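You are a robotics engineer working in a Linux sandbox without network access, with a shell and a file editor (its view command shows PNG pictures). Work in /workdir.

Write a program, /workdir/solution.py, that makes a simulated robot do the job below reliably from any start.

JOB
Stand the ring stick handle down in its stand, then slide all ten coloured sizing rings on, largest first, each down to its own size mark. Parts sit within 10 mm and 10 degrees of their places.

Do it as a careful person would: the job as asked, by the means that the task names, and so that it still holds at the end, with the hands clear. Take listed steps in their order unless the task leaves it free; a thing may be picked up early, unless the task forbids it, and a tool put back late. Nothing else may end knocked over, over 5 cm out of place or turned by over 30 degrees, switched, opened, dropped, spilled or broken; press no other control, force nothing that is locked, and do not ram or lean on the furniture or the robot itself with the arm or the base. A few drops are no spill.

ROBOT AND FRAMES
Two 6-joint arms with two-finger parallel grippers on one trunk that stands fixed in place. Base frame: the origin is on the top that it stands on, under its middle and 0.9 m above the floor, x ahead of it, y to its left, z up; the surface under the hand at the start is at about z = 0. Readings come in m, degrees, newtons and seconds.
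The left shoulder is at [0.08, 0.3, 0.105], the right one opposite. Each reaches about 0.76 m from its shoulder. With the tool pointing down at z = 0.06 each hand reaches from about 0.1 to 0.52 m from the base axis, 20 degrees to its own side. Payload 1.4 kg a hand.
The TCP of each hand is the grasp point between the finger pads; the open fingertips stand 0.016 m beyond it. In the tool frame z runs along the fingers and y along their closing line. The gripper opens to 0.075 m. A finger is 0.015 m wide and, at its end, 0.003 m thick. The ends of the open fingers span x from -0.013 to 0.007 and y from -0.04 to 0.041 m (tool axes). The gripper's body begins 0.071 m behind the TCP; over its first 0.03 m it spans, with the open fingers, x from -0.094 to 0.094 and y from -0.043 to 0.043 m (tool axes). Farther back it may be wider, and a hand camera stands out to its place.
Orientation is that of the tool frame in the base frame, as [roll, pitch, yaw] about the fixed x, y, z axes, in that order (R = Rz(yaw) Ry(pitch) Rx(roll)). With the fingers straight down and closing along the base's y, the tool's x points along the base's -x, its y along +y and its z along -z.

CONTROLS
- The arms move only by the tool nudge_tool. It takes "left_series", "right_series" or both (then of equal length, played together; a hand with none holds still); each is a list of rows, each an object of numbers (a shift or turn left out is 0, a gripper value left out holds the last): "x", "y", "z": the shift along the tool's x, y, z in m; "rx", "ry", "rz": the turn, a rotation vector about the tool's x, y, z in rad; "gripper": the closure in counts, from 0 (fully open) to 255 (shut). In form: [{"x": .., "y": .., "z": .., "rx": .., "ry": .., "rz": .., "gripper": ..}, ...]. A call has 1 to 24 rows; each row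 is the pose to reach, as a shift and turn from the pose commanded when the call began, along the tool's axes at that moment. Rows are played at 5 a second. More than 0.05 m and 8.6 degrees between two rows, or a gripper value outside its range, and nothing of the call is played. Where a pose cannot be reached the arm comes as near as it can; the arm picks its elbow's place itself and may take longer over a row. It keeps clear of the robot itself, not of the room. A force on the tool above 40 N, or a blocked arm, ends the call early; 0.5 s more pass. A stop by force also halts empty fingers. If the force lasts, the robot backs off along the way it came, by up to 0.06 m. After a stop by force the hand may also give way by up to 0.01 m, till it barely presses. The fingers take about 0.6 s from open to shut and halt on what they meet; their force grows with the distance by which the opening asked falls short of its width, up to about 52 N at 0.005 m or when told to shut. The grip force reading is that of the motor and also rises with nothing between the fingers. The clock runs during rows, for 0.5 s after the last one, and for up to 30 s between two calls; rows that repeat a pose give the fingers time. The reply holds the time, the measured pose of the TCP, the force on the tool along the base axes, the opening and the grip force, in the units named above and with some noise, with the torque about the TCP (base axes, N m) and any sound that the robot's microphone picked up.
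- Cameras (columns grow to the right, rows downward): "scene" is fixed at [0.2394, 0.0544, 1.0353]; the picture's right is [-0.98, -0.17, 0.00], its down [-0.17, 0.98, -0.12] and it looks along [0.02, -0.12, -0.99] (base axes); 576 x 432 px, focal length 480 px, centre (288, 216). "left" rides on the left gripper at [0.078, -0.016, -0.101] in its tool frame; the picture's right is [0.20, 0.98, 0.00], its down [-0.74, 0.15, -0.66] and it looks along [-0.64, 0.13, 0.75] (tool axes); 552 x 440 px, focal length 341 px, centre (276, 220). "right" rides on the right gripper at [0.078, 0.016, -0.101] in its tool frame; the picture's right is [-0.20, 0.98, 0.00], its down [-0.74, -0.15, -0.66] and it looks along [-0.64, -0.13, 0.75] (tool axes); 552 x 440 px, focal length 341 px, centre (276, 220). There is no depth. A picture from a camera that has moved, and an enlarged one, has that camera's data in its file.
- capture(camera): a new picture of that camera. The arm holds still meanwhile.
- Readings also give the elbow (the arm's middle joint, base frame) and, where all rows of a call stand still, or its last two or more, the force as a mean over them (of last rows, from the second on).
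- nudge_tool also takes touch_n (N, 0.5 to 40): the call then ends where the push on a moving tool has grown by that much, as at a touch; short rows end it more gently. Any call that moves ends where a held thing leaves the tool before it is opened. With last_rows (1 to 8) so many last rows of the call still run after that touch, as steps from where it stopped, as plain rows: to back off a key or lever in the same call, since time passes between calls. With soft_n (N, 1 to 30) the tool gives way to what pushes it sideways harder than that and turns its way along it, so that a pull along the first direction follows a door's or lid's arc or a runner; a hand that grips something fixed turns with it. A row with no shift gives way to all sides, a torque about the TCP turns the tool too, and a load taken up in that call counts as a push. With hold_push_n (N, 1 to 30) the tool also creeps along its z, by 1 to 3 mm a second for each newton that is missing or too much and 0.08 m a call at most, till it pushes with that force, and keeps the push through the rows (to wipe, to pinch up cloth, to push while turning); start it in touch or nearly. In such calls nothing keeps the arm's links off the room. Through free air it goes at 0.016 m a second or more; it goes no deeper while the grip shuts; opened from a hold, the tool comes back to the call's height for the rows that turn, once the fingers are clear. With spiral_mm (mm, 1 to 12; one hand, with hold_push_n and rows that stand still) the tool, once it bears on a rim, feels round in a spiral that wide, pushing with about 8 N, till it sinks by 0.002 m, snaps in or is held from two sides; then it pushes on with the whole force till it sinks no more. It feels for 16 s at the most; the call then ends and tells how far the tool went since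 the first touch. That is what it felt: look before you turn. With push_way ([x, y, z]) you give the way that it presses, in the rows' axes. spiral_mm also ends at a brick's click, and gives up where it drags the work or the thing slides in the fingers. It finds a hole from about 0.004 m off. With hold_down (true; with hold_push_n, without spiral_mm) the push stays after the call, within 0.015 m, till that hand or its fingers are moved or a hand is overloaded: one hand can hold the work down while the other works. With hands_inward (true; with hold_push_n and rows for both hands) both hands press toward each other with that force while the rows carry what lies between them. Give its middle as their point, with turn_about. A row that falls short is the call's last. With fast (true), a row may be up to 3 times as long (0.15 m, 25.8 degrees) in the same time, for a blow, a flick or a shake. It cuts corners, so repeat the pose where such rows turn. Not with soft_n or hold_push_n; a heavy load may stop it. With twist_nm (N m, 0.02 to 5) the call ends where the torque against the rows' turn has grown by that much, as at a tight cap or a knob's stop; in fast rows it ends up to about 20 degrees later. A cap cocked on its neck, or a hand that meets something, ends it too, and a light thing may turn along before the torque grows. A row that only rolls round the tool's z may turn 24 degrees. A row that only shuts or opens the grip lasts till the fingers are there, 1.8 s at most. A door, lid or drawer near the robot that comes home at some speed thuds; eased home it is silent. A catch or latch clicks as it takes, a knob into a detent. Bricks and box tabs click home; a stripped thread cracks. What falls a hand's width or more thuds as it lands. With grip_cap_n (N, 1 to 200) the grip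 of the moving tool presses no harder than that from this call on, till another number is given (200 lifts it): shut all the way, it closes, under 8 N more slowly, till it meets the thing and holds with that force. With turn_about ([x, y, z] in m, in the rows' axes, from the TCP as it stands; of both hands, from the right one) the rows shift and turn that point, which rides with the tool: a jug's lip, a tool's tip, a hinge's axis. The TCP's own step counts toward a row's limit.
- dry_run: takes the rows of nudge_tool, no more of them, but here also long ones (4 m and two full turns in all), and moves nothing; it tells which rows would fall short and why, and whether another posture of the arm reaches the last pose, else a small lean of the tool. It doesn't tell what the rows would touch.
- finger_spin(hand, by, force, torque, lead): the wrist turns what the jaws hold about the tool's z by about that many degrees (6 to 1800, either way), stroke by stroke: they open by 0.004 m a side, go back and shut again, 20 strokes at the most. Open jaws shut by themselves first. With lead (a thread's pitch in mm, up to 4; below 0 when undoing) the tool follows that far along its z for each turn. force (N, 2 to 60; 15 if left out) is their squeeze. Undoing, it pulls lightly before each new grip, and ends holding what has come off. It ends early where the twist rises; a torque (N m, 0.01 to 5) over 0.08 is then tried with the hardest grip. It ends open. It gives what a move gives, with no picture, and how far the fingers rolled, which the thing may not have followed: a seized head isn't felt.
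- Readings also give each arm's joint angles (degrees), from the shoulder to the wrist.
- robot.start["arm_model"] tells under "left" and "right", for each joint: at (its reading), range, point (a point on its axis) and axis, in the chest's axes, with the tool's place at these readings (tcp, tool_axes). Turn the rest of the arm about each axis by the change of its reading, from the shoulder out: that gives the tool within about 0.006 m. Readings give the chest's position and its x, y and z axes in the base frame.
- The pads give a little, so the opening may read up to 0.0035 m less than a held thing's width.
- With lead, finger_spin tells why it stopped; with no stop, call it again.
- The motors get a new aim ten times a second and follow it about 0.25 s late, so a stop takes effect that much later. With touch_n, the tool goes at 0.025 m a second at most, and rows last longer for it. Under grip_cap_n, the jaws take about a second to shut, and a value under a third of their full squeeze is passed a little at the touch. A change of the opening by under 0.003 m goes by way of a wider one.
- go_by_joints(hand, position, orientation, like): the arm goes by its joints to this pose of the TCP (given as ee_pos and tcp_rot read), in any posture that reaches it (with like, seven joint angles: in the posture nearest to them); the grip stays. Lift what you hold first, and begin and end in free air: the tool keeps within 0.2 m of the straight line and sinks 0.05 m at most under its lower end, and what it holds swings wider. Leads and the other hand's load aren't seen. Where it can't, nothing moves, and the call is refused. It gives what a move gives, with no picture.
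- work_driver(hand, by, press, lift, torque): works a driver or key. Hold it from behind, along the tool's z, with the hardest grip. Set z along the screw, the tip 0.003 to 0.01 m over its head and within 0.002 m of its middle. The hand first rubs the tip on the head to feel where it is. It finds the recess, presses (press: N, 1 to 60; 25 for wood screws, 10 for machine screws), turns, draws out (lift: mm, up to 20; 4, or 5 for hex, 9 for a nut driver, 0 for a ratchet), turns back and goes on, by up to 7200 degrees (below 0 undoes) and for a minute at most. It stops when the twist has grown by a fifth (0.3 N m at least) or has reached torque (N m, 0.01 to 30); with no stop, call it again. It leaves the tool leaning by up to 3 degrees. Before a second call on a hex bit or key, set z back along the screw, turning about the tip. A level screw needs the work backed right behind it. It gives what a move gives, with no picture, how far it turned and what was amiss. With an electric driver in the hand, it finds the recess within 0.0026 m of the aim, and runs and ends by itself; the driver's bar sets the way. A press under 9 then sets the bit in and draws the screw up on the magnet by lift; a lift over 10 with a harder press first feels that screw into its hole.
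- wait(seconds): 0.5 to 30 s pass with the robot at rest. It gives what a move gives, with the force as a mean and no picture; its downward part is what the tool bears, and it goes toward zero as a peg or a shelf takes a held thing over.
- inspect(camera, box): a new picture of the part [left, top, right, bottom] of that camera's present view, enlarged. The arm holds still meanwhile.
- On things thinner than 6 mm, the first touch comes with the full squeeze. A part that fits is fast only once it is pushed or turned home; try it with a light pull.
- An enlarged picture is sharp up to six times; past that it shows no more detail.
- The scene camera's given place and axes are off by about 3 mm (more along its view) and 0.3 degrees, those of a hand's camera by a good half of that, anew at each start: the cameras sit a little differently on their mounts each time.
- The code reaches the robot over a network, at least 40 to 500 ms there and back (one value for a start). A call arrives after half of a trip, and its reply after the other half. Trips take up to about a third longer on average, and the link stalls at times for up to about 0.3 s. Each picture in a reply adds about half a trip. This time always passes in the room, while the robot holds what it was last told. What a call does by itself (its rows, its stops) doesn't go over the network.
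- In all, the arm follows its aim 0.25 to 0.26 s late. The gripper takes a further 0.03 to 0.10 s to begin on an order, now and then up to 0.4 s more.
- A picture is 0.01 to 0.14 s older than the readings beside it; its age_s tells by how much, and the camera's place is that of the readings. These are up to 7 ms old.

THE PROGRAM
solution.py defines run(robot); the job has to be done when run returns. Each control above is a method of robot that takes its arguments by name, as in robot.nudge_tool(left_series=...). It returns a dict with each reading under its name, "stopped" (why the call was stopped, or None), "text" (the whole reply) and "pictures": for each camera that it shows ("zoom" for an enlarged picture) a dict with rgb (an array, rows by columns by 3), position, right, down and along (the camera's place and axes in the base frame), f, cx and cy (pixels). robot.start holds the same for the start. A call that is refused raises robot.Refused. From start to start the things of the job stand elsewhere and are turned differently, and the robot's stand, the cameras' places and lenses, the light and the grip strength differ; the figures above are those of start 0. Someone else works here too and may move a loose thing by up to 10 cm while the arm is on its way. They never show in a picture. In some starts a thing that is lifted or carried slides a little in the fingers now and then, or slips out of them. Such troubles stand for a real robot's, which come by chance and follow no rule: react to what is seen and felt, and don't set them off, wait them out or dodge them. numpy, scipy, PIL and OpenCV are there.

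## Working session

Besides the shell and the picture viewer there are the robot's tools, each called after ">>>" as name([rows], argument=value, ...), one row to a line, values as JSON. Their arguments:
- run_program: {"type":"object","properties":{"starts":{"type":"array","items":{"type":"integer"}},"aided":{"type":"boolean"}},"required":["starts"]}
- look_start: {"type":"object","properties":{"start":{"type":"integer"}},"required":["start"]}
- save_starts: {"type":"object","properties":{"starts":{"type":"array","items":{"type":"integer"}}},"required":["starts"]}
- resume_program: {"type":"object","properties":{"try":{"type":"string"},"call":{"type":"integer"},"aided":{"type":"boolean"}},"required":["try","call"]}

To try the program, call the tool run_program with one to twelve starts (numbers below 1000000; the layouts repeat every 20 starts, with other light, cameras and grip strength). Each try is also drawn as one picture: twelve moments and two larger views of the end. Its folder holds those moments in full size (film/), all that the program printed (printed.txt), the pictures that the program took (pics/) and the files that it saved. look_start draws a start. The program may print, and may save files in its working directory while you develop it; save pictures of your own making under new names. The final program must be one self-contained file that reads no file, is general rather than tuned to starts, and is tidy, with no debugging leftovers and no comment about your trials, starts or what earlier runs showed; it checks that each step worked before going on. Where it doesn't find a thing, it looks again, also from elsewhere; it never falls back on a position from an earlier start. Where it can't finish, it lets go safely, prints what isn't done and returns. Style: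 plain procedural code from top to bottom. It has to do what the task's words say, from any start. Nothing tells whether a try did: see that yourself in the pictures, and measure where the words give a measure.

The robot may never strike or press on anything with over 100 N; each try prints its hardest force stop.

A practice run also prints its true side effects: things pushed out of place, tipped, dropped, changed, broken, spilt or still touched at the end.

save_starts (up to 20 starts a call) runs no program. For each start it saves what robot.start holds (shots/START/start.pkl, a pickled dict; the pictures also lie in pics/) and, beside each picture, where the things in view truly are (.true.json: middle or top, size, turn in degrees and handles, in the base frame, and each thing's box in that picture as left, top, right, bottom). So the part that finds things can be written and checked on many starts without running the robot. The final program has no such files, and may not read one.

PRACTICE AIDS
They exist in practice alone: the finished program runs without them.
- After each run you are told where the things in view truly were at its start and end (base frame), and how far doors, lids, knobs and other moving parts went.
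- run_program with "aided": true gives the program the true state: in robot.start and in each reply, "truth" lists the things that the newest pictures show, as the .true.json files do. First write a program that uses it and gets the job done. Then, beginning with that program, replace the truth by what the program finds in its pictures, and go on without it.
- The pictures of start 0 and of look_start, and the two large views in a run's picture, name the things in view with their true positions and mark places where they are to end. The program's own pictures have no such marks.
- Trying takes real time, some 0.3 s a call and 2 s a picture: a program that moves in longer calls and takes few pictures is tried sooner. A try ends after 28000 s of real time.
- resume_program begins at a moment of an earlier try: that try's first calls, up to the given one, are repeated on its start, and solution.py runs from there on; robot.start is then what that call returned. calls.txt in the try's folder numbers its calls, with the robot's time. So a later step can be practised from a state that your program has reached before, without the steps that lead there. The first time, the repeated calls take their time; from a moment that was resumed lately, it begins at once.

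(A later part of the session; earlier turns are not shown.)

```bash
cd /workdir && wc -l src/*.py dbg.py && cat src/p1_base.py src/p2_vision.py
```

```text
  250 src/p1_base.py
  470 src/p2_vision.py
  255 src/p3_motion.py
  241 src/p4_look.py
   95 src/p4b_bench.py
  190 src/p5_stick.py
  265 src/p6_rings.py
   27 src/p7_job.py
   37 dbg.py
 1830 total
"""Stand the ring stick in its stand and slide the ten sizing rings on, largest first."""
import sys  # DEBUG
import warnings
from copy import copy
from functools import partial
from itertools import product
from operator import itemgetter
from types import SimpleNamespace

import cv2
import numpy as np
from scipy.ndimage import map_coordinates
from scipy.optimize import least_squares
from scipy.spatial import cKDTree
from scipy.spatial.transform import Rotation

UP = np.array([0.0, 0.0, 1.0])

# The colour key on the size boards: ring colour -> ring size, largest first.
SIZES = {"blue": 13, "orange": 12, "green": 11, "pink": 10, "black": 9,
         "red": 8, "white": 7, "purple": 6, "yellow": 5, "teal": 4}
# Hue, spread of hue, and the saturations over which a pixel comes to count as that colour.
HUES = {"blue": (226, 16, 0.2, 0.45), "orange": (22, 8, 0.58, 0.72), "green": (118, 28, 0.2, 0.4),
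        "pink": (345, 17, 0.15, 0.3), "red": (2, 10, 0.5, 0.68), "purple": (276, 22, 0.2, 0.45),
        "yellow": (48, 6, 0.6, 0.74), "teal": (176, 18, 0.25, 0.45)}
# A thing seen from above counts as found from the first score on, and is beyond doubt from the second.
FOUND, SURE = 0.25, 0.36
# So many points of an outline are judged together as one stretch of edge.
STRETCH = 8
RING_HALF = 0.004
RING_WALL = 0.0018
BOARD_TOP = 0.006
BOARD_LABELS = (("black", "blue", "purple", "green", "teal"), ("white", "orange", "yellow", "red", "pink"))
STICK_LENGTH = 0.29
TIP_RADIUS = 0.00568
TAPER = 0.03
STICK_WEIGHT = 3.5
STICK_BALANCE = 0.178
STICK_OPENING = 0.042
COLLAR = 0.22
HANDLE_RADIUS = 0.0125
HOLE_RADIUS = 0.0145
NECK_RADIUS = 0.021
STAND_TOP = 0.06
STAND_RADIUS = 0.045
HOLE_DEPTH = 0.048
TIP_HEIGHT = STAND_TOP - HOLE_DEPTH + STICK_LENGTH
BENCH = (0.05, 0.75, -0.85, 0.85)


# ---------------------------------------------------------------- geometry

def unit(v):
    return v / np.linalg.norm(v, axis=-1, keepdims=True)


def ramp(x, low, high):
    return np.clip((x - low) / (high - low), 0, 1)


def rot(axis, degrees):
    c, s = np.cos(np.radians(degrees)), np.sin(np.radians(degrees))
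    if axis == "x":
        return np.array([[1, 0, 0], [0, c, -s], [0, s, c]])
    if axis == "y":
        return np.array([[c, 0, s], [0, 1, 0], [-s, 0, c]])
    return np.array([[c, -s, 0], [s, c, 0], [0, 0, 1]])


def turn(vector):
    return cv2.Rodrigues(np.asarray(vector, float))[0]


def angle_between(a, b):
    return np.degrees(np.arccos(np.clip(unit(a) @ unit(b), -1, 1)))


def onto(start, end):
    """The least turn that takes one direction into another."""
    return Rotation.align_vectors(end, start)[0].as_matrix()


def across(axis):
    """Two unit vectors at right angles to the axis and to each other."""
    first = unit(np.cross(axis, np.eye(3)[np.argmin(abs(axis))]))
    return first, np.cross(axis, first)


def circle(axis, count=48):
    first, second = across(axis)
    angles = np.linspace(0, 2 * np.pi, count, endpoint=False)[:, None]
    return np.cos(angles) * first + np.sin(angles) * second


def inner_radius(name):
    return (11.63 + 0.8128 * SIZES[name]) / 2000


def outer_radius(name):
    return inner_radius(name) + RING_WALL


def stick_radius(from_tip):
    return np.minimum(TIP_RADIUS + TAPER * from_tip, HANDLE_RADIUS)


def mark_depth(name):
    """Distance from the stick's tip to this ring's size mark."""
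    return (inner_radius(name) - TIP_RADIUS) / TAPER


def gap_to_segment(points, start, end):
    share = np.clip((points - start) @ (end - start) / ((end - start) @ (end - start)), 0, 1)
    return np.linalg.norm(points - start - share[..., None] * (end - start), axis=-1)


# ---------------------------------------------------------------- the arms

DOWN = np.diag([-1.0, 1.0, -1.0])
LIMITS = np.array([[-148, 173], [-88, 118], [16, 175], [-88, 88], [10, 170], [-118, 118]], float)
UPPER_ARM = 0.264
FOREARM = np.array([0.245, 0.0, 0.06])
WRIST_LINK = 0.074
WRIST = np.array([-0.044, 0.0, -0.1663])
# For each joint in degrees: how far it trails its command and its play; for each N m of load, how much
# farther it trails, the give of its motor, which the readings show, and of its gear, which they don't.
FRICTION = np.array([0.5, 0.3, 0.25, 0.8, 0.8, 0.85])
PLAY = np.array([0.1, 0.0, 0.0, 0.0, 0.0, 0.0])
DRAG = np.array([0.0, 0.137, 0.137, 0.12, 0.12, 0.12])
SOFTNESS = np.array([0.72, 0.72, 0.72, 5.7, 5.7, 5.7])
FLEX = np.array([0.0, 0.05, 0.15, 0.24, 1.2, 0.5])
SHOULDER, ELBOW = 1, 2
PARKED = np.array([-85.0, -25, 95, 80, 90, 0])
HOME = np.array([0.0, 25, 75, 80, 90, 0])
OPENING = 0.075
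PAD_CORNER = np.array([0.0065, 0.0, 0.016])
# Balls that cover the gripper's body: x, y and z in the tool frame, and the radius.
BODY_BALLS = np.array([[x, y, -0.074, 0.025] for x in (-0.078, -0.044, -0.01) for y in (-0.026, 0.026)])
FINGER_BALLS = np.array([[0, 0.003, 0.008, 0.008], [-0.007, 0.006, -0.01, 0.014], [-0.014, 0.01, -0.035, 0.021],
                         [-0.045, 0.01, -0.05, 0.016]])


def make_arm(hand, side):
    along = unit(np.array([-0.6428, 0.1333 * side, 0.7544]))
    right = unit(np.cross(along, UP))
    return SimpleNamespace(hand=hand, side=side, root=np.array([0.06, 0.3 * side, 0.105]),
                           base=np.eye(3), offsets=np.zeros(6), flex=FLEX, slack=np.zeros(6),
                           trim=np.zeros((2, 6)), urge=np.zeros((2, 6)), weight=0.0,
                           mount=np.array([0.0778, -0.0161 * side, -0.1012]),
                           lens=np.column_stack([right, np.cross(along, right), along]),
                           reading=np.zeros(6), command=np.zeros(6), width=OPENING, load=np.zeros((0, 4)))


def links(arm, q):
    """Shoulder, elbow, both wrist points, the TCP and the tool's axes for six joint angles."""
    axes = arm.base @ rot("z", -arm.side * q[0])
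    shoulder = arm.root + 0.02 * axes[:, 0]
    axes = axes @ rot("y", q[1])
    elbow = shoulder + UPPER_ARM * axes[:, 2]
    axes = axes @ rot("y", q[2] - 90)
    knuckle = elbow + axes @ FOREARM
    axes = axes @ rot("y", q[3] - 90)
    wrist = knuckle - WRIST_LINK * axes[:, 2]
    axes = axes @ rot("x", arm.side * (q[4] - 90)) @ rot("z", arm.side * q[5]) @ DOWN
    return shoulder, elbow, knuckle, wrist, wrist - axes @ WRIST, axes


def forward(arm, q):
    return links(arm, q)[4:]


def inverse(arm, tcp, axes):
    """Joint angles for a pose of the tool with the elbow up, or None where it is too far."""
    wrist = (tcp + axes @ WRIST - arm.root) @ arm.base
    yaw = np.degrees(np.arctan2(wrist[1], wrist[0]))
    m = rot("z", -yaw) @ arm.base.T @ axes @ DOWN
    pitch = np.arctan2(m[0, 2], m[2, 2])
    swing = -np.degrees(np.arcsin(np.clip(m[1, 2], -1, 1)))
    roll = np.degrees(np.arctan2(m[1, 0], m[1, 1]))
    out = np.hypot(wrist[0], wrist[1]) - 0.02 + WRIST_LINK * np.sin(pitch)
    rise = wrist[2] + WRIST_LINK * np.cos(pitch)
    fore = np.hypot(FOREARM[0], FOREARM[2])
    cosine = (out ** 2 + rise ** 2 - UPPER_ARM ** 2 - fore ** 2) / (2 * UPPER_ARM * fore)
    if abs(cosine) > 1:
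        return None
    bend = np.arccos(cosine)
    shoulder = np.degrees(np.arctan2(out, rise) - np.arctan2(fore * np.sin(bend), UPPER_ARM + fore * cosine))
    elbow = np.degrees(bend + np.arctan2(FOREARM[2], FOREARM[0]))
    return np.array([-arm.side * yaw, shoulder, elbow, np.degrees(pitch) + 180 - shoulder - elbow,
                     90 + arm.side * swing, arm.side * roll])


def joint_margin(q):
    """Degrees to the nearest joint limit, or to where the wrist comes over the arm's own foot."""
    if q is None:
        return -99.0
    upper, fore, hand = np.radians(np.cumsum(q[1:4]))
    out = UPPER_ARM * np.sin(upper) + FOREARM[0] * np.sin(fore) - FOREARM[2] * np.cos(fore) + WRIST_LINK * np.sin(hand)
    return min((q - LIMITS[:, 0]).min(), (LIMITS[:, 1] - q).min(), 400 * (out - 0.03))


def leaning(heading, tilt):
    """Tool axes with the fingers swung forward from straight down; they close level."""
    return rot("z", heading) @ rot("y", -tilt) @ DOWN


def bearing_from(arm, point):
    d = point - arm.root
    return np.degrees(np.arctan2(d[1], d[0]))


def weight_torque(arm, q, own=1.0):
    """About how hard the weight of the arm and of what it holds turns each joint, in N m."""
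    shoulder, elbow, knuckle, wrist, tcp, axes = links(arm, q)
    pitch = arm.base @ rot("z", -arm.side * q[0])[:, 1]
    swing = arm.side * axes @ DOWN @ rot("z", -arm.side * q[5])[:, 0]
    hinges = np.array([UP, pitch, pitch, pitch, swing, -arm.side * axes[:, 2]])
    middles = np.array([(shoulder + elbow) / 2, (elbow + knuckle) / 2, wrist, wrist + 0.06 * axes[:, 2], tcp])
    borne = np.triu(np.ones((5, 5)))[[0, 0, 1, 2, 3, 3]] * [11.8 * own, 8.8 * own, 8.0 * own, 5.9 * own, arm.weight]
    moments = borne @ middles - borne.sum(1)[:, None] * [shoulder, shoulder, elbow, knuckle, wrist, wrist]
    return moments[:, 0] * hinges[:, 1] - moments[:, 1] * hinges[:, 0]


def friction(arm, q):
    return FRICTION + DRAG * abs(weight_torque(arm, q))


def angles(arm):
    """Where the joints truly stand, going by the motors' readings and the arm's calibration."""
    q = arm.reading + arm.offsets + arm.slack
    return q + arm.flex * weight_torque(arm, q)


def camera_pose(arm, q):
    tcp, axes = forward(arm, q)
    right, down, along = (axes @ arm.lens).T
    return {"position": tcp + axes @ arm.mount, "right": right, "down": down, "along": along}


def arm_balls(arm, q):
    """Centres and radii of balls that cover an arm from its elbow on, and what it holds."""
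    _, elbow, knuckle, wrist, tcp, axes = links(arm, q)
    crook = elbow + rot("z", -arm.side * q[0]) @ rot("y", q[1] + q[2] - 90) @ [0.06, 0, 0.06]
    finger = FINGER_BALLS + [0, arm.width / 2, 0, 0]
    camera = [[0.089, -0.018 * arm.side, -0.111, 0.018], [0.045, -0.01 * arm.side, -0.115, 0.02]]
    tool = np.vstack([BODY_BALLS, finger, finger * [1, -1, 1, 1], camera, arm.load])
    limbs = np.vstack([elbow, np.linspace(crook, knuckle, 5), wrist, wrist + 0.045 * axes[:, 2]])
    return np.vstack([tcp + tool[:, :3] @ axes.T, limbs]), np.concatenate([tool[:, 3], [0.048] * len(limbs)])


# ---------------------------------------------------------------- pictures

def project(pic, points):
    """Column and row, as array indices, at which points show in a picture."""
    d = np.asarray(points) - pic["position"]
    depth = np.maximum(d @ pic["along"], 1e-3)
    return np.stack([pic["cx"] + pic["f"] * (d @ pic["right"]) / depth,
                     pic["cy"] + pic["f"] * (d @ pic["down"]) / depth], -1) - 0.5


def ray(pic, pixel):
    pixel = np.asarray(pixel, float) + 0.5
    return unit(pic["along"] * pic["f"] + (pixel[..., :1] - pic["cx"]) * pic["right"]
                + (pixel[..., 1:] - pic["cy"]) * pic["down"])


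def at_height(pic, point, z):
    """The point at height z that shows in the same pixel as the given one."""
    d = point - pic["position"]
    return pic["position"] + d * (z - pic["position"][2]) / d[2]


def on_plane(pic, pixel, point, normal):
    """Where the sight line of a pixel meets the plane through a point."""
    way = ray(pic, pixel)
    return pic["position"] + way * ((point - pic["position"]) @ normal) / (way @ normal)


def in_view(pic, points, border=0):
    pixels = project(pic, points)
    return ((pixels >= border) & (pixels <= np.array(pic["rgb"].shape[1::-1]) - 1 - border)).all(-1)


def to_hsv(rgb):
    return np.moveaxis(cv2.cvtColor(rgb, cv2.COLOR_RGB2HSV), -1, 0)


def wood_colour(rgb):
    """Median colour of the bench top in a picture, or None where little of it shows."""
    small = np.ascontiguousarray(rgb[::4, ::4], np.float32) / 255
    hue, sat, value = to_hsv(small)
    wood = (hue > 27) & (hue < 55) & (sat > 0.3) & (sat < 0.65) & (value > 0.45) & (value < 0.93)
    return np.median(small[wood], 0) if wood.mean() > 0.05 else None


def balanced(pic, gain=1.0):
    return dict(pic, rgb=pic["rgb"].astype(np.float32) * (np.asarray(gain, np.float32) / 255))


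def evened(pic):
    """A picture with its brightness set by the bench top."""
    wood = wood_colour(pic["rgb"])
    return balanced(pic, 1.0 if wood is None else 0.8 / wood[0])


def likeness(hsv, name):
    """How much each pixel looks like the named colour, from 0 to 1."""
    hue, sat, value = hsv
    if name == "white":
        return ramp(sat, 0.33, 0.18) * ramp(value, 0.55, 0.75)
    if name == "black":
        return ramp(value, 0.4, 0.22) * ramp(sat * value, 0.16, 0.08)
    middle, spread, pale, full = HUES[name]
    off = np.square(((hue - middle + 180) % 360 - 180) / spread)
    like = np.exp(-0.5 * np.minimum(off * off, 30)) * ramp(sat, pale, full) * ramp(value, 0.06, 0.16)
    return like * ramp(sat, 0.72, 0.58) if name == "pink" else like


def top_view(pic, box, z, step):
    """The picture laid out on the plane at height z; rows run along x and columns along y."""
    x, y = np.meshgrid(np.arange(box[0], box[1], step), np.arange(box[2], box[3], step), indexing="ij")
    pixels = project(pic, np.dstack([x, y, np.full_like(x, z)])).astype(np.float32)
    seen = cv2.remap(np.ones(pic["rgb"].shape[:2], np.uint8), pixels, None, cv2.INTER_NEAREST) > 0
    return cv2.remap(pic["rgb"], pixels, None, cv2.INTER_LINEAR, borderMode=cv2.BORDER_REPLICATE), seen


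def box_around(point, half):
    return point[0] - half, point[0] + half, point[1] - half, point[1] + half


def peak(score):
    """Row and column of the highest score, to a part of a pixel, and that score."""
    row, column = np.unravel_index(np.argmax(score[1:-1, 1:-1]), score[1:-1, 1:-1].shape)
    near = score[row:row + 3, column:column + 3]
    shift = [np.clip(0.5 * (a - c) / min(a - 2 * b + c, -1e-9), -0.5, 0.5) for a, b, c in (near[:, 1], near[1])]
    return np.array([row + 1, column + 1]) + shift, float(near[1, 1])


def edge_directions(rgb):
    """Direction of the edge at each pixel as a doubled angle, nearly free of its contrast."""
    rgb = cv2.GaussianBlur(rgb, (0, 0), 0.6)
    down, right = cv2.Scharr(rgb, -1, 0, 1) / 32, cv2.Scharr(rgb, -1, 1, 0) / 32
    dd, rr, dr = (np.einsum("ijk,ijk->ij", a, b) for a, b in ((down, down), (right, right), (down, right)))
    total = dd + rr + 0.035 ** 2
    return (dd - rr) / total, 2 * dr / total


def band(low, high):
    """A ring-shaped kernel between two radii in pixels, and the bearing of each of its pixels."""
    reach = int(high) + 2
    rows, columns = np.mgrid[-reach:reach + 1, -reach:reach + 1]
    radius = np.hypot(rows, columns)
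    weight = ramp(radius, low - 0.5, low + 0.5) * ramp(radius, high + 0.5, high - 0.5)
    return weight / weight.sum(), np.arctan2(columns, rows)


def roundness(edges, low, high):
    weight, bearing = band(low, high)
    return (cv2.filter2D(edges[0], -1, weight * np.cos(2 * bearing))
            + cv2.filter2D(edges[1], -1, weight * np.sin(2 * bearing)))
< truncated lines 372-463 >
...arange(len(along)), middle.shape)
    fit = sum(map_coordinates(edge, [rows, (middle + s * stick_radius(along) + 0.03) / 0.0005], order=1).mean(2)
              for s in (-1, 1)) / 2
    place, straight = peak(fit)
    first, last = shifts[0] + place * 0.0004
    ends = [at_height(pic, end + shift * sideways, end[2])
            for end, shift in ((tip, first), (tip + STICK_LENGTH * axis, last))]
    tip, axis = ends[0], unit(ends[1] - ends[0])
    along = np.arange(COLLAR - 0.04, COLLAR + 0.04, 0.0005)
    value = strip(pic, tip + 0.011 * UP, axis, along, np.arange(-0.005, 0.0051, 0.001))[0].mean((1, 2))
    value = np.convolve(value, np.ones(5) / 5, "same")
    dip = np.minimum(value[:-24], value[24:]) - value[12:-12]
    return tip + (along[12 + np.argmax(dip)] - COLLAR) * axis, axis, straight * ramp(dip.max(), 0.05, 0.3)


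def find_lying_stick(pic, box):
    """Tip, axis and score of the stick where it lies on the bench."""
    step = 0.002
    rgb, seen = top_view(pic, box, 0.015, step)
    _, sat, value = to_hsv(cv2.blur(rgb, (3, 3)))
    steel = ramp(sat, 0.45, 0.25) * ramp(value, 0.35, 0.5) * seen
    rows, columns = np.mgrid[-76:77, -76:77] * step
    rough = []
    for heading in np.radians(np.arange(0, 180, 3)):
        along = rows * np.cos(heading) + columns * np.sin(heading)
        aside = columns * np.cos(heading) - rows * np.sin(heading)
        lanes = [(abs(along) < 0.145) & (abs(aside - offset) < 0.004) for offset in (0, -0.018, 0.018)]
        on, left, right = (cv2.filter2D(steel, -1, lane / lane.sum(), borderType=cv2.BORDER_CONSTANT)
                           for lane in lanes)
        place, score = peak(on - np.maximum(left, right))
        rough.append((score, heading, np.array(box[::2]) + place * step))
    fits = []
    for score, heading, middle in sorted(rough, key=lambda r: -r[0])[:3]:
        for way in (-1, 1):
            axis = unit(np.array([way * np.cos(heading), way * np.sin(heading), 0.029]))
            tip, axis, fine = refine_lying_stick(pic, np.array([*middle, 0.01]) - axis * STICK_LENGTH / 2, axis)
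            fits.append((tip, axis, fine * ramp(score, 0.1, 0.5)))
    return max(fits, key=itemgetter(2))


def find_boards(pic):
    """Middle and long axis of each size board, and the middles of its labels."""
    step = 0.002
    hsv = to_hsv(top_view(pic, BENCH, BOARD_TOP, step)[0])
    grey = cv2.filter2D(ramp(hsv[1], 0.25, 0.15) * ramp(hsv[2], 0.25, 0.35), -1, band(11, 16)[0])
    boards = []
    for labels in BOARD_LABELS:
        spots = {}
        for index, name in enumerate(labels[1:], 1):
            place = peak(cv2.filter2D(likeness(hsv, name), -1, band(0, 9)[0]) * ramp(grey, 0.1, 0.35))[0]
            spots[index] = np.array([*(np.array(BENCH[::2]) + place * step), BOARD_TOP])
        pairs = [(a, b) for a in spots for b in spots
                 if a < b and abs(np.linalg.norm(spots[a] - spots[b]) - 0.05 * (b - a)) < 0.008]
        if len(pairs) >= 2:
            axis = unit(sum(spots[b] - spots[a] for a, b in pairs))
            third = np.mean([spots[i] - 0.05 * (i - 2) * axis for pair in pairs for i in pair], 0)
            boards.append(SimpleNamespace(middle=third + 0.0235 * np.cross(UP, axis), axis=axis,
                                          labels=[third + 0.05 * (i - 2) * axis for i in range(5)]))
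    return boards


def beyond_boards(boards, points):
    """How far points lie outside the nearest board; below zero they are over one."""
    gap = np.ones(points.shape[:-1])
    for board in boards:
        over = abs((points - board.middle) @ np.transpose([board.axis, np.cross(UP, board.axis)])) - [0.132, 0.038]
        gap = np.minimum(gap, np.minimum(over.max(-1), 0) + np.linalg.norm(np.maximum(over, 0), axis=-1))
    return gap


def find_clutter(pic, boards, known):
    """The spots of the bench where something lies other than the boards and the known things."""
    step = 0.004
    rgb, seen = top_view(dict(pic, rgb=cv2.blur(pic["rgb"], (5, 5))), BENCH, BOARD_TOP, step)
    hue, sat, value = hsv = to_hsv(rgb)
    usual = np.median(hsv[:, seen & (hue > 27) & (hue < 55)], 1)
    covered = seen & ((abs(hue - usual[0]) > 8) | (abs(sat - usual[1]) > 0.2) | (value < 0.55 * usual[2]))
    spots = np.pad(np.argwhere(covered) * step + BENCH[::2], ((0, 0), (0, 1)))
    for start, end, radius in known:
        spots = spots[gap_to_segment(spots, start, end) > radius]
    return spots[beyond_boards(boards, spots) > 0.01]


def resting_place(pic, boards, top):
    """Middle of a ring seen from above, which lies on the bench, on a board or across its edge."""
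    raised = ramp(beyond_boards(boards, top), 0.011, 0.001) * BOARD_TOP
    return at_height(pic, top, 2 * RING_HALF + raised) - RING_HALF * UP


def ring_outline(pic, name, centre, axis):
    """A ring's outer outline and the near rim of its bore, as pixels."""
    near = np.sign((pic["position"] - centre) @ axis) * RING_HALF * axis
    skin = np.vstack([centre + end + outer_radius(name) * circle(axis) for end in (near, -near)])
    outline = cv2.convexHull(project(pic, skin).astype(np.float32))[:, 0]
    return outline, project(pic, centre + near + (inner_radius(name) + 0.0002) * circle(axis))


def match_ring(pic, name, centre, reach, axis=UP):
    """The pixel within reach of the expected one where the ring's painted shape fits best, and a score."""
    expected = project(pic, centre)
    outline, bore = ring_outline(pic, name, centre, axis)
    half = int(1.2 * abs(outline - expected).max() + 2)
    left, top = np.maximum(expected - reach - half, 0).astype(int)
    right, bottom = np.maximum(expected + reach + half + 2, 0).astype(int)
    crop = pic["rgb"][top:bottom, left:right]
    if min(crop.shape[:2]) < 2 * half + 4:
        return expected, 0.0
    mask = np.zeros((8 * half + 4,) * 2, np.uint8)
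    for shape, value in ((outline, 255), (bore, 0)):
        cv2.fillConvexPoly(mask, np.int32(((shape - expected + half + 0.5) * 4 - 0.5) * 16), value, 8, 4)
    mask = cv2.resize(mask, None, fx=0.25, fy=0.25, interpolation=cv2.INTER_AREA).astype(np.float32) / 255
    like = likeness(to_hsv(np.ascontiguousarray(crop)), name).astype(np.float32)
    scores = cv2.matchTemplate(like, mask / mask.sum() - (1 - mask) / (1 - mask).sum(), cv2.TM_CCORR)
    place, score = peak(scores)
    return place[::-1] + (left + half, top + half), score if score >= scores.max() else 0.0


def match_label(pic, patch, point, reach):
    """The pixel at which a label, cut from the view from above, shows in this picture, and a score."""
    step = 0.001
    box = box_around(point, len(patch) * step / 2 + reach)
    rgb, seen = top_view(pic, box, BOARD_TOP, step)
    scores = cv2.matchTemplate(rgb, patch, cv2.TM_CCOEFF_NORMED)
    whole = cv2.matchTemplate(seen.astype(np.float32), np.ones(patch.shape[:2], np.float32), cv2.TM_CCORR)
    place, score = peak(scores)
    if whole[tuple(np.round(place).astype(int))] < 0.9 * patch[..., 0].size or score < scores.max():
        score = 0.0
    return project(pic, point + [*(place * step - reach), 0]), score


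def arc(pic, centre, axis, radius, first, last, count):
    """Points of a circle between two bearings, in degrees from the side that faces the camera."""
    toward = unit(np.cross(axis, np.cross(pic["position"] - centre, axis)))
    bearings = np.radians(np.linspace(first, last, count))[:, None]
    return centre + radius * (np.cos(bearings) * toward + np.sin(bearings) * np.cross(axis, toward))


def flanks(pic, ends, radii, count):
    """The two straight edges that a cone shows between two points of its axis."""
    axis = unit(ends[1] - ends[0])
    bearing = np.degrees(np.arccos(min(radii[0] / np.linalg.norm(np.cross(pic["position"] - ends[0], axis)), 1)))
    corners = [arc(pic, end, axis, radius, -bearing, bearing, 2) for end, radius in zip(ends, radii)]
    return list(np.linspace(*corners, count, axis=1))


def ring_lines(pic, centre, axis, name):
    """The edges that a ring shows from the side: both flanks, the far rim, the near rim and the bore."""
    axis, radius = axis * np.sign((pic["position"] - centre) @ axis), outer_radius(name)
    near, far = centre + RING_HALF * axis, centre - RING_HALF * axis
    return [*flanks(pic, (centre - 0.0035 * axis, centre + 0.0035 * axis), (radius, radius), 24),
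            arc(pic, far, axis, radius - 0.0002, -80, 80, 48), arc(pic, near, axis, radius - 0.0003, 110, 250, 40),
            arc(pic, near, axis, inner_radius(name) + 0.0001, 0, 355, 64)]


def gripped_ring_lines(pic, centre, axis, name):
    """The edges that a ring shows past the finger that holds it: both flanks and the far rim."""
    return ring_lines(pic, centre, axis, name)[:3]


def worn_ring_lines(pic, centre, axis, name):
    """The edges that a ring on the stick shows: both flanks and the near side of both rims."""
    rims = [arc(pic, centre + end * axis, axis, outer_radius(name) - 0.0003, -80, 80, 40) for end in (-RING_HALF, RING_HALF)]
    return ring_lines(pic, centre, axis, name)[:2] + rims


def tip_lines(pic, tip, axis):
    """The edges that the stick's upper end shows from the side and a little above: flanks, rim and centre hole."""
    depths = np.array([0.001, 0.018])
    return [*flanks(pic, tip - depths[:, None] * axis, stick_radius(depths), 48),
            arc(pic, tip, axis, 0.0051, 95, 265, 32), arc(pic, tip, axis, 0.0025, 0, 349, 32)]


def handle_lines(pic, end, axis, side):
    """The edges that the handle shows past the finger on one side: its end, a flank and both sides of its collar."""
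    places = end - np.array([[0.001], [STICK_LENGTH - COLLAR - 0.002], [STICK_LENGTH - COLLAR + 0.002]]) * axis
    flank = flanks(pic, places[:2], (HANDLE_RADIUS, HANDLE_RADIUS), 64)[side > 0]
    return [flank, *(arc(pic, place, -axis, HANDLE_RADIUS, -55 * side, 85 * side, 48) for place in places)]


def mouth_lines(pic, hole, axis, side):
    """The edges that the top of the stand shows past the finger on one side: its inner and its outer rim."""
    return [arc(pic, hole, axis, HOLE_RADIUS, -35 * side, 105 * side, 48),
            arc(pic, hole, axis, NECK_RADIUS, -25 * side, 115 * side, 72)]


def traced(pic, lines):
    """The pixels of some lines, and the direction across the line at each."""
    pixels = [project(pic, line) for line in lines]
    tangents = np.vstack([np.gradient(each, axis=0) for each in pixels]) + 1e-9
    return np.vstack(pixels), unit(tangents)[:, ::-1] * [1, -1]


def sharp_detail(rgb):
    """The picture without its grain and without soft shading, such as the gloss on steel."""
    soft = cv2.GaussianBlur(rgb, (0, 0), 2.5)
    return (cv2.GaussianBlur(rgb, (0, 0), 0.8) - soft) / (soft.mean(2, keepdims=True) + 0.15)


def seek_outline(pic, shape, centre, axes, reach):
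    """The place and the one of these axes that put a shape's lines on edges, and a score.

    The reach is how far to search across the view: one number, or one along the rows and one along the columns.
    """
    scale = pic["f"] / ((centre - pic["position"]) @ pic["along"])
    shrink = min(4000 / scale, 1)
    detail = sharp_detail(cv2.resize(pic["rgb"], None, fx=shrink, fy=shrink, interpolation=cv2.INTER_AREA))
    half, tries = np.int32(np.ones(2) * reach * scale * shrink) + 4, []
    window = partial(cv2.getRectSubPix, detail, (2 * half + 1).tolist())
    for axis in axes:
        pixels, normals = traced(pic, shape(pic, centre, axis))
        crowd = np.exp(-np.minimum(np.square((pixels[:, None] - pixels) / (0.0005 * scale)).sum(2), 30)).sum(1)
        lengths = (1 / crowd).reshape(-1, STRETCH).sum(1)
        steps = np.array([window(tuple(pixel + normal)) - window(tuple(pixel - normal))
                          for pixel, normal in zip((pixels + 0.5) * shrink - 0.5, normals)])
        contrasts = np.linalg.norm(steps.reshape(-1, STRETCH, *steps.shape[1:]).mean(1), axis=-1)
        crests = [contrast / (cv2.dilate(contrast, np.ones((7, 7))) + 0.02) for contrast in contrasts]
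        place, score = peak(np.average(crests, 0, lengths)[3:-3, 3:-3])
        pixel = project(pic, centre) + (place[::-1] + 3 - half) / shrink
        beyond_chance = (score - 0.35) * lengths.sum()
        tries.append((beyond_chance, on_plane(pic, pixel, centre, centre - pic["position"]), axis, score))
    return max(tries, key=itemgetter(0))[1:]


def fit_outline(pic, shape, centre, axes, reach, lean=0.05):
    """The place and axis of a shape whose size is known, and a score."""
    centre, axis, _ = seek_outline(pic, shape, centre, axes, reach)
    scale = pic["f"] / ((centre - pic["position"]) @ pic["along"])
    detail, leans = sharp_detail(pic["rgb"]), lean * np.array(across(axis))

    def placed(unknowns):
        return centre + 0.004 * unknowns[:3], unit(axis + unknowns[3:] @ leans)

    def misfit(unknowns, found, normals, weights):
        off = np.sum((project(pic, np.vstack(shape(pic, *placed(unknowns)))) - found) * normals, 1) * weights
        return np.concatenate([np.sign(off) * np.sqrt(np.log1p(off ** 2)), unknowns])

    unknowns = np.zeros(5)
    for span in np.maximum(np.array([0.0008, 0.0006, 0.0005, 0.0005]) * scale, 4):
        pixels, normals = traced(pic, shape(pic, *placed(unknowns)))
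        steps = np.arange(-span, span, 0.25)
        shades = cv2.remap(detail, np.float32(pixels[:, None] + steps[:, None] * normals[:, None]), None, cv2.INTER_CUBIC)
        shades = shades.reshape(-1, STRETCH, len(steps), 3).mean(1)
        contrast, steps = np.linalg.norm(shades[:, 8:] - shades[:, :-8], axis=2), steps[4:-4]
        nearest = np.repeat(steps[np.argmax(contrast * (1 - 0.7 * (steps / span) ** 2), 1)], STRETCH)
        sure = np.repeat(ramp(contrast.max(1), 0.008, 0.035), STRETCH)
        unknowns = least_squares(misfit, unknowns, args=(pixels + nearest[:, None] * normals, normals, 5 * sure / span),
                                 max_nfev=8).x
    centre, axis = placed(unknowns)
    return centre, axis, seek_outline(pic, shape, centre, [axis], 0)[2]


def paint_share(pic, name, centre, axis):
    """How much of the wall of a ring, seen from the side, has the named colour."""
    wall = np.array([arc(pic, centre + height * axis, axis, outer_radius(name), -70, 70, 40)
                     for height in np.linspace(-0.003, 0.003, 7)])
    rgb = cv2.remap(pic["rgb"], np.float32(project(pic, wall)), None, cv2.INTER_LINEAR)
    return likeness(to_hsv(1.8 * rgb if name == "white" else rgb), name).mean()


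def halfway_in_depth(pic, seen, expected):
    """A size in a picture tells the distance only roughly, so it is met halfway by the expected one."""
    return on_plane(pic, project(pic, seen), (seen + expected) / 2, pic["along"])


def crossing(pic, point, other_pic, other_point):
    """The point on one camera's sight line that, seen from above, lies on the other camera's too."""
    return on_plane(pic, project(pic, point), other_point, np.cross(other_point - other_pic["position"], UP))
```

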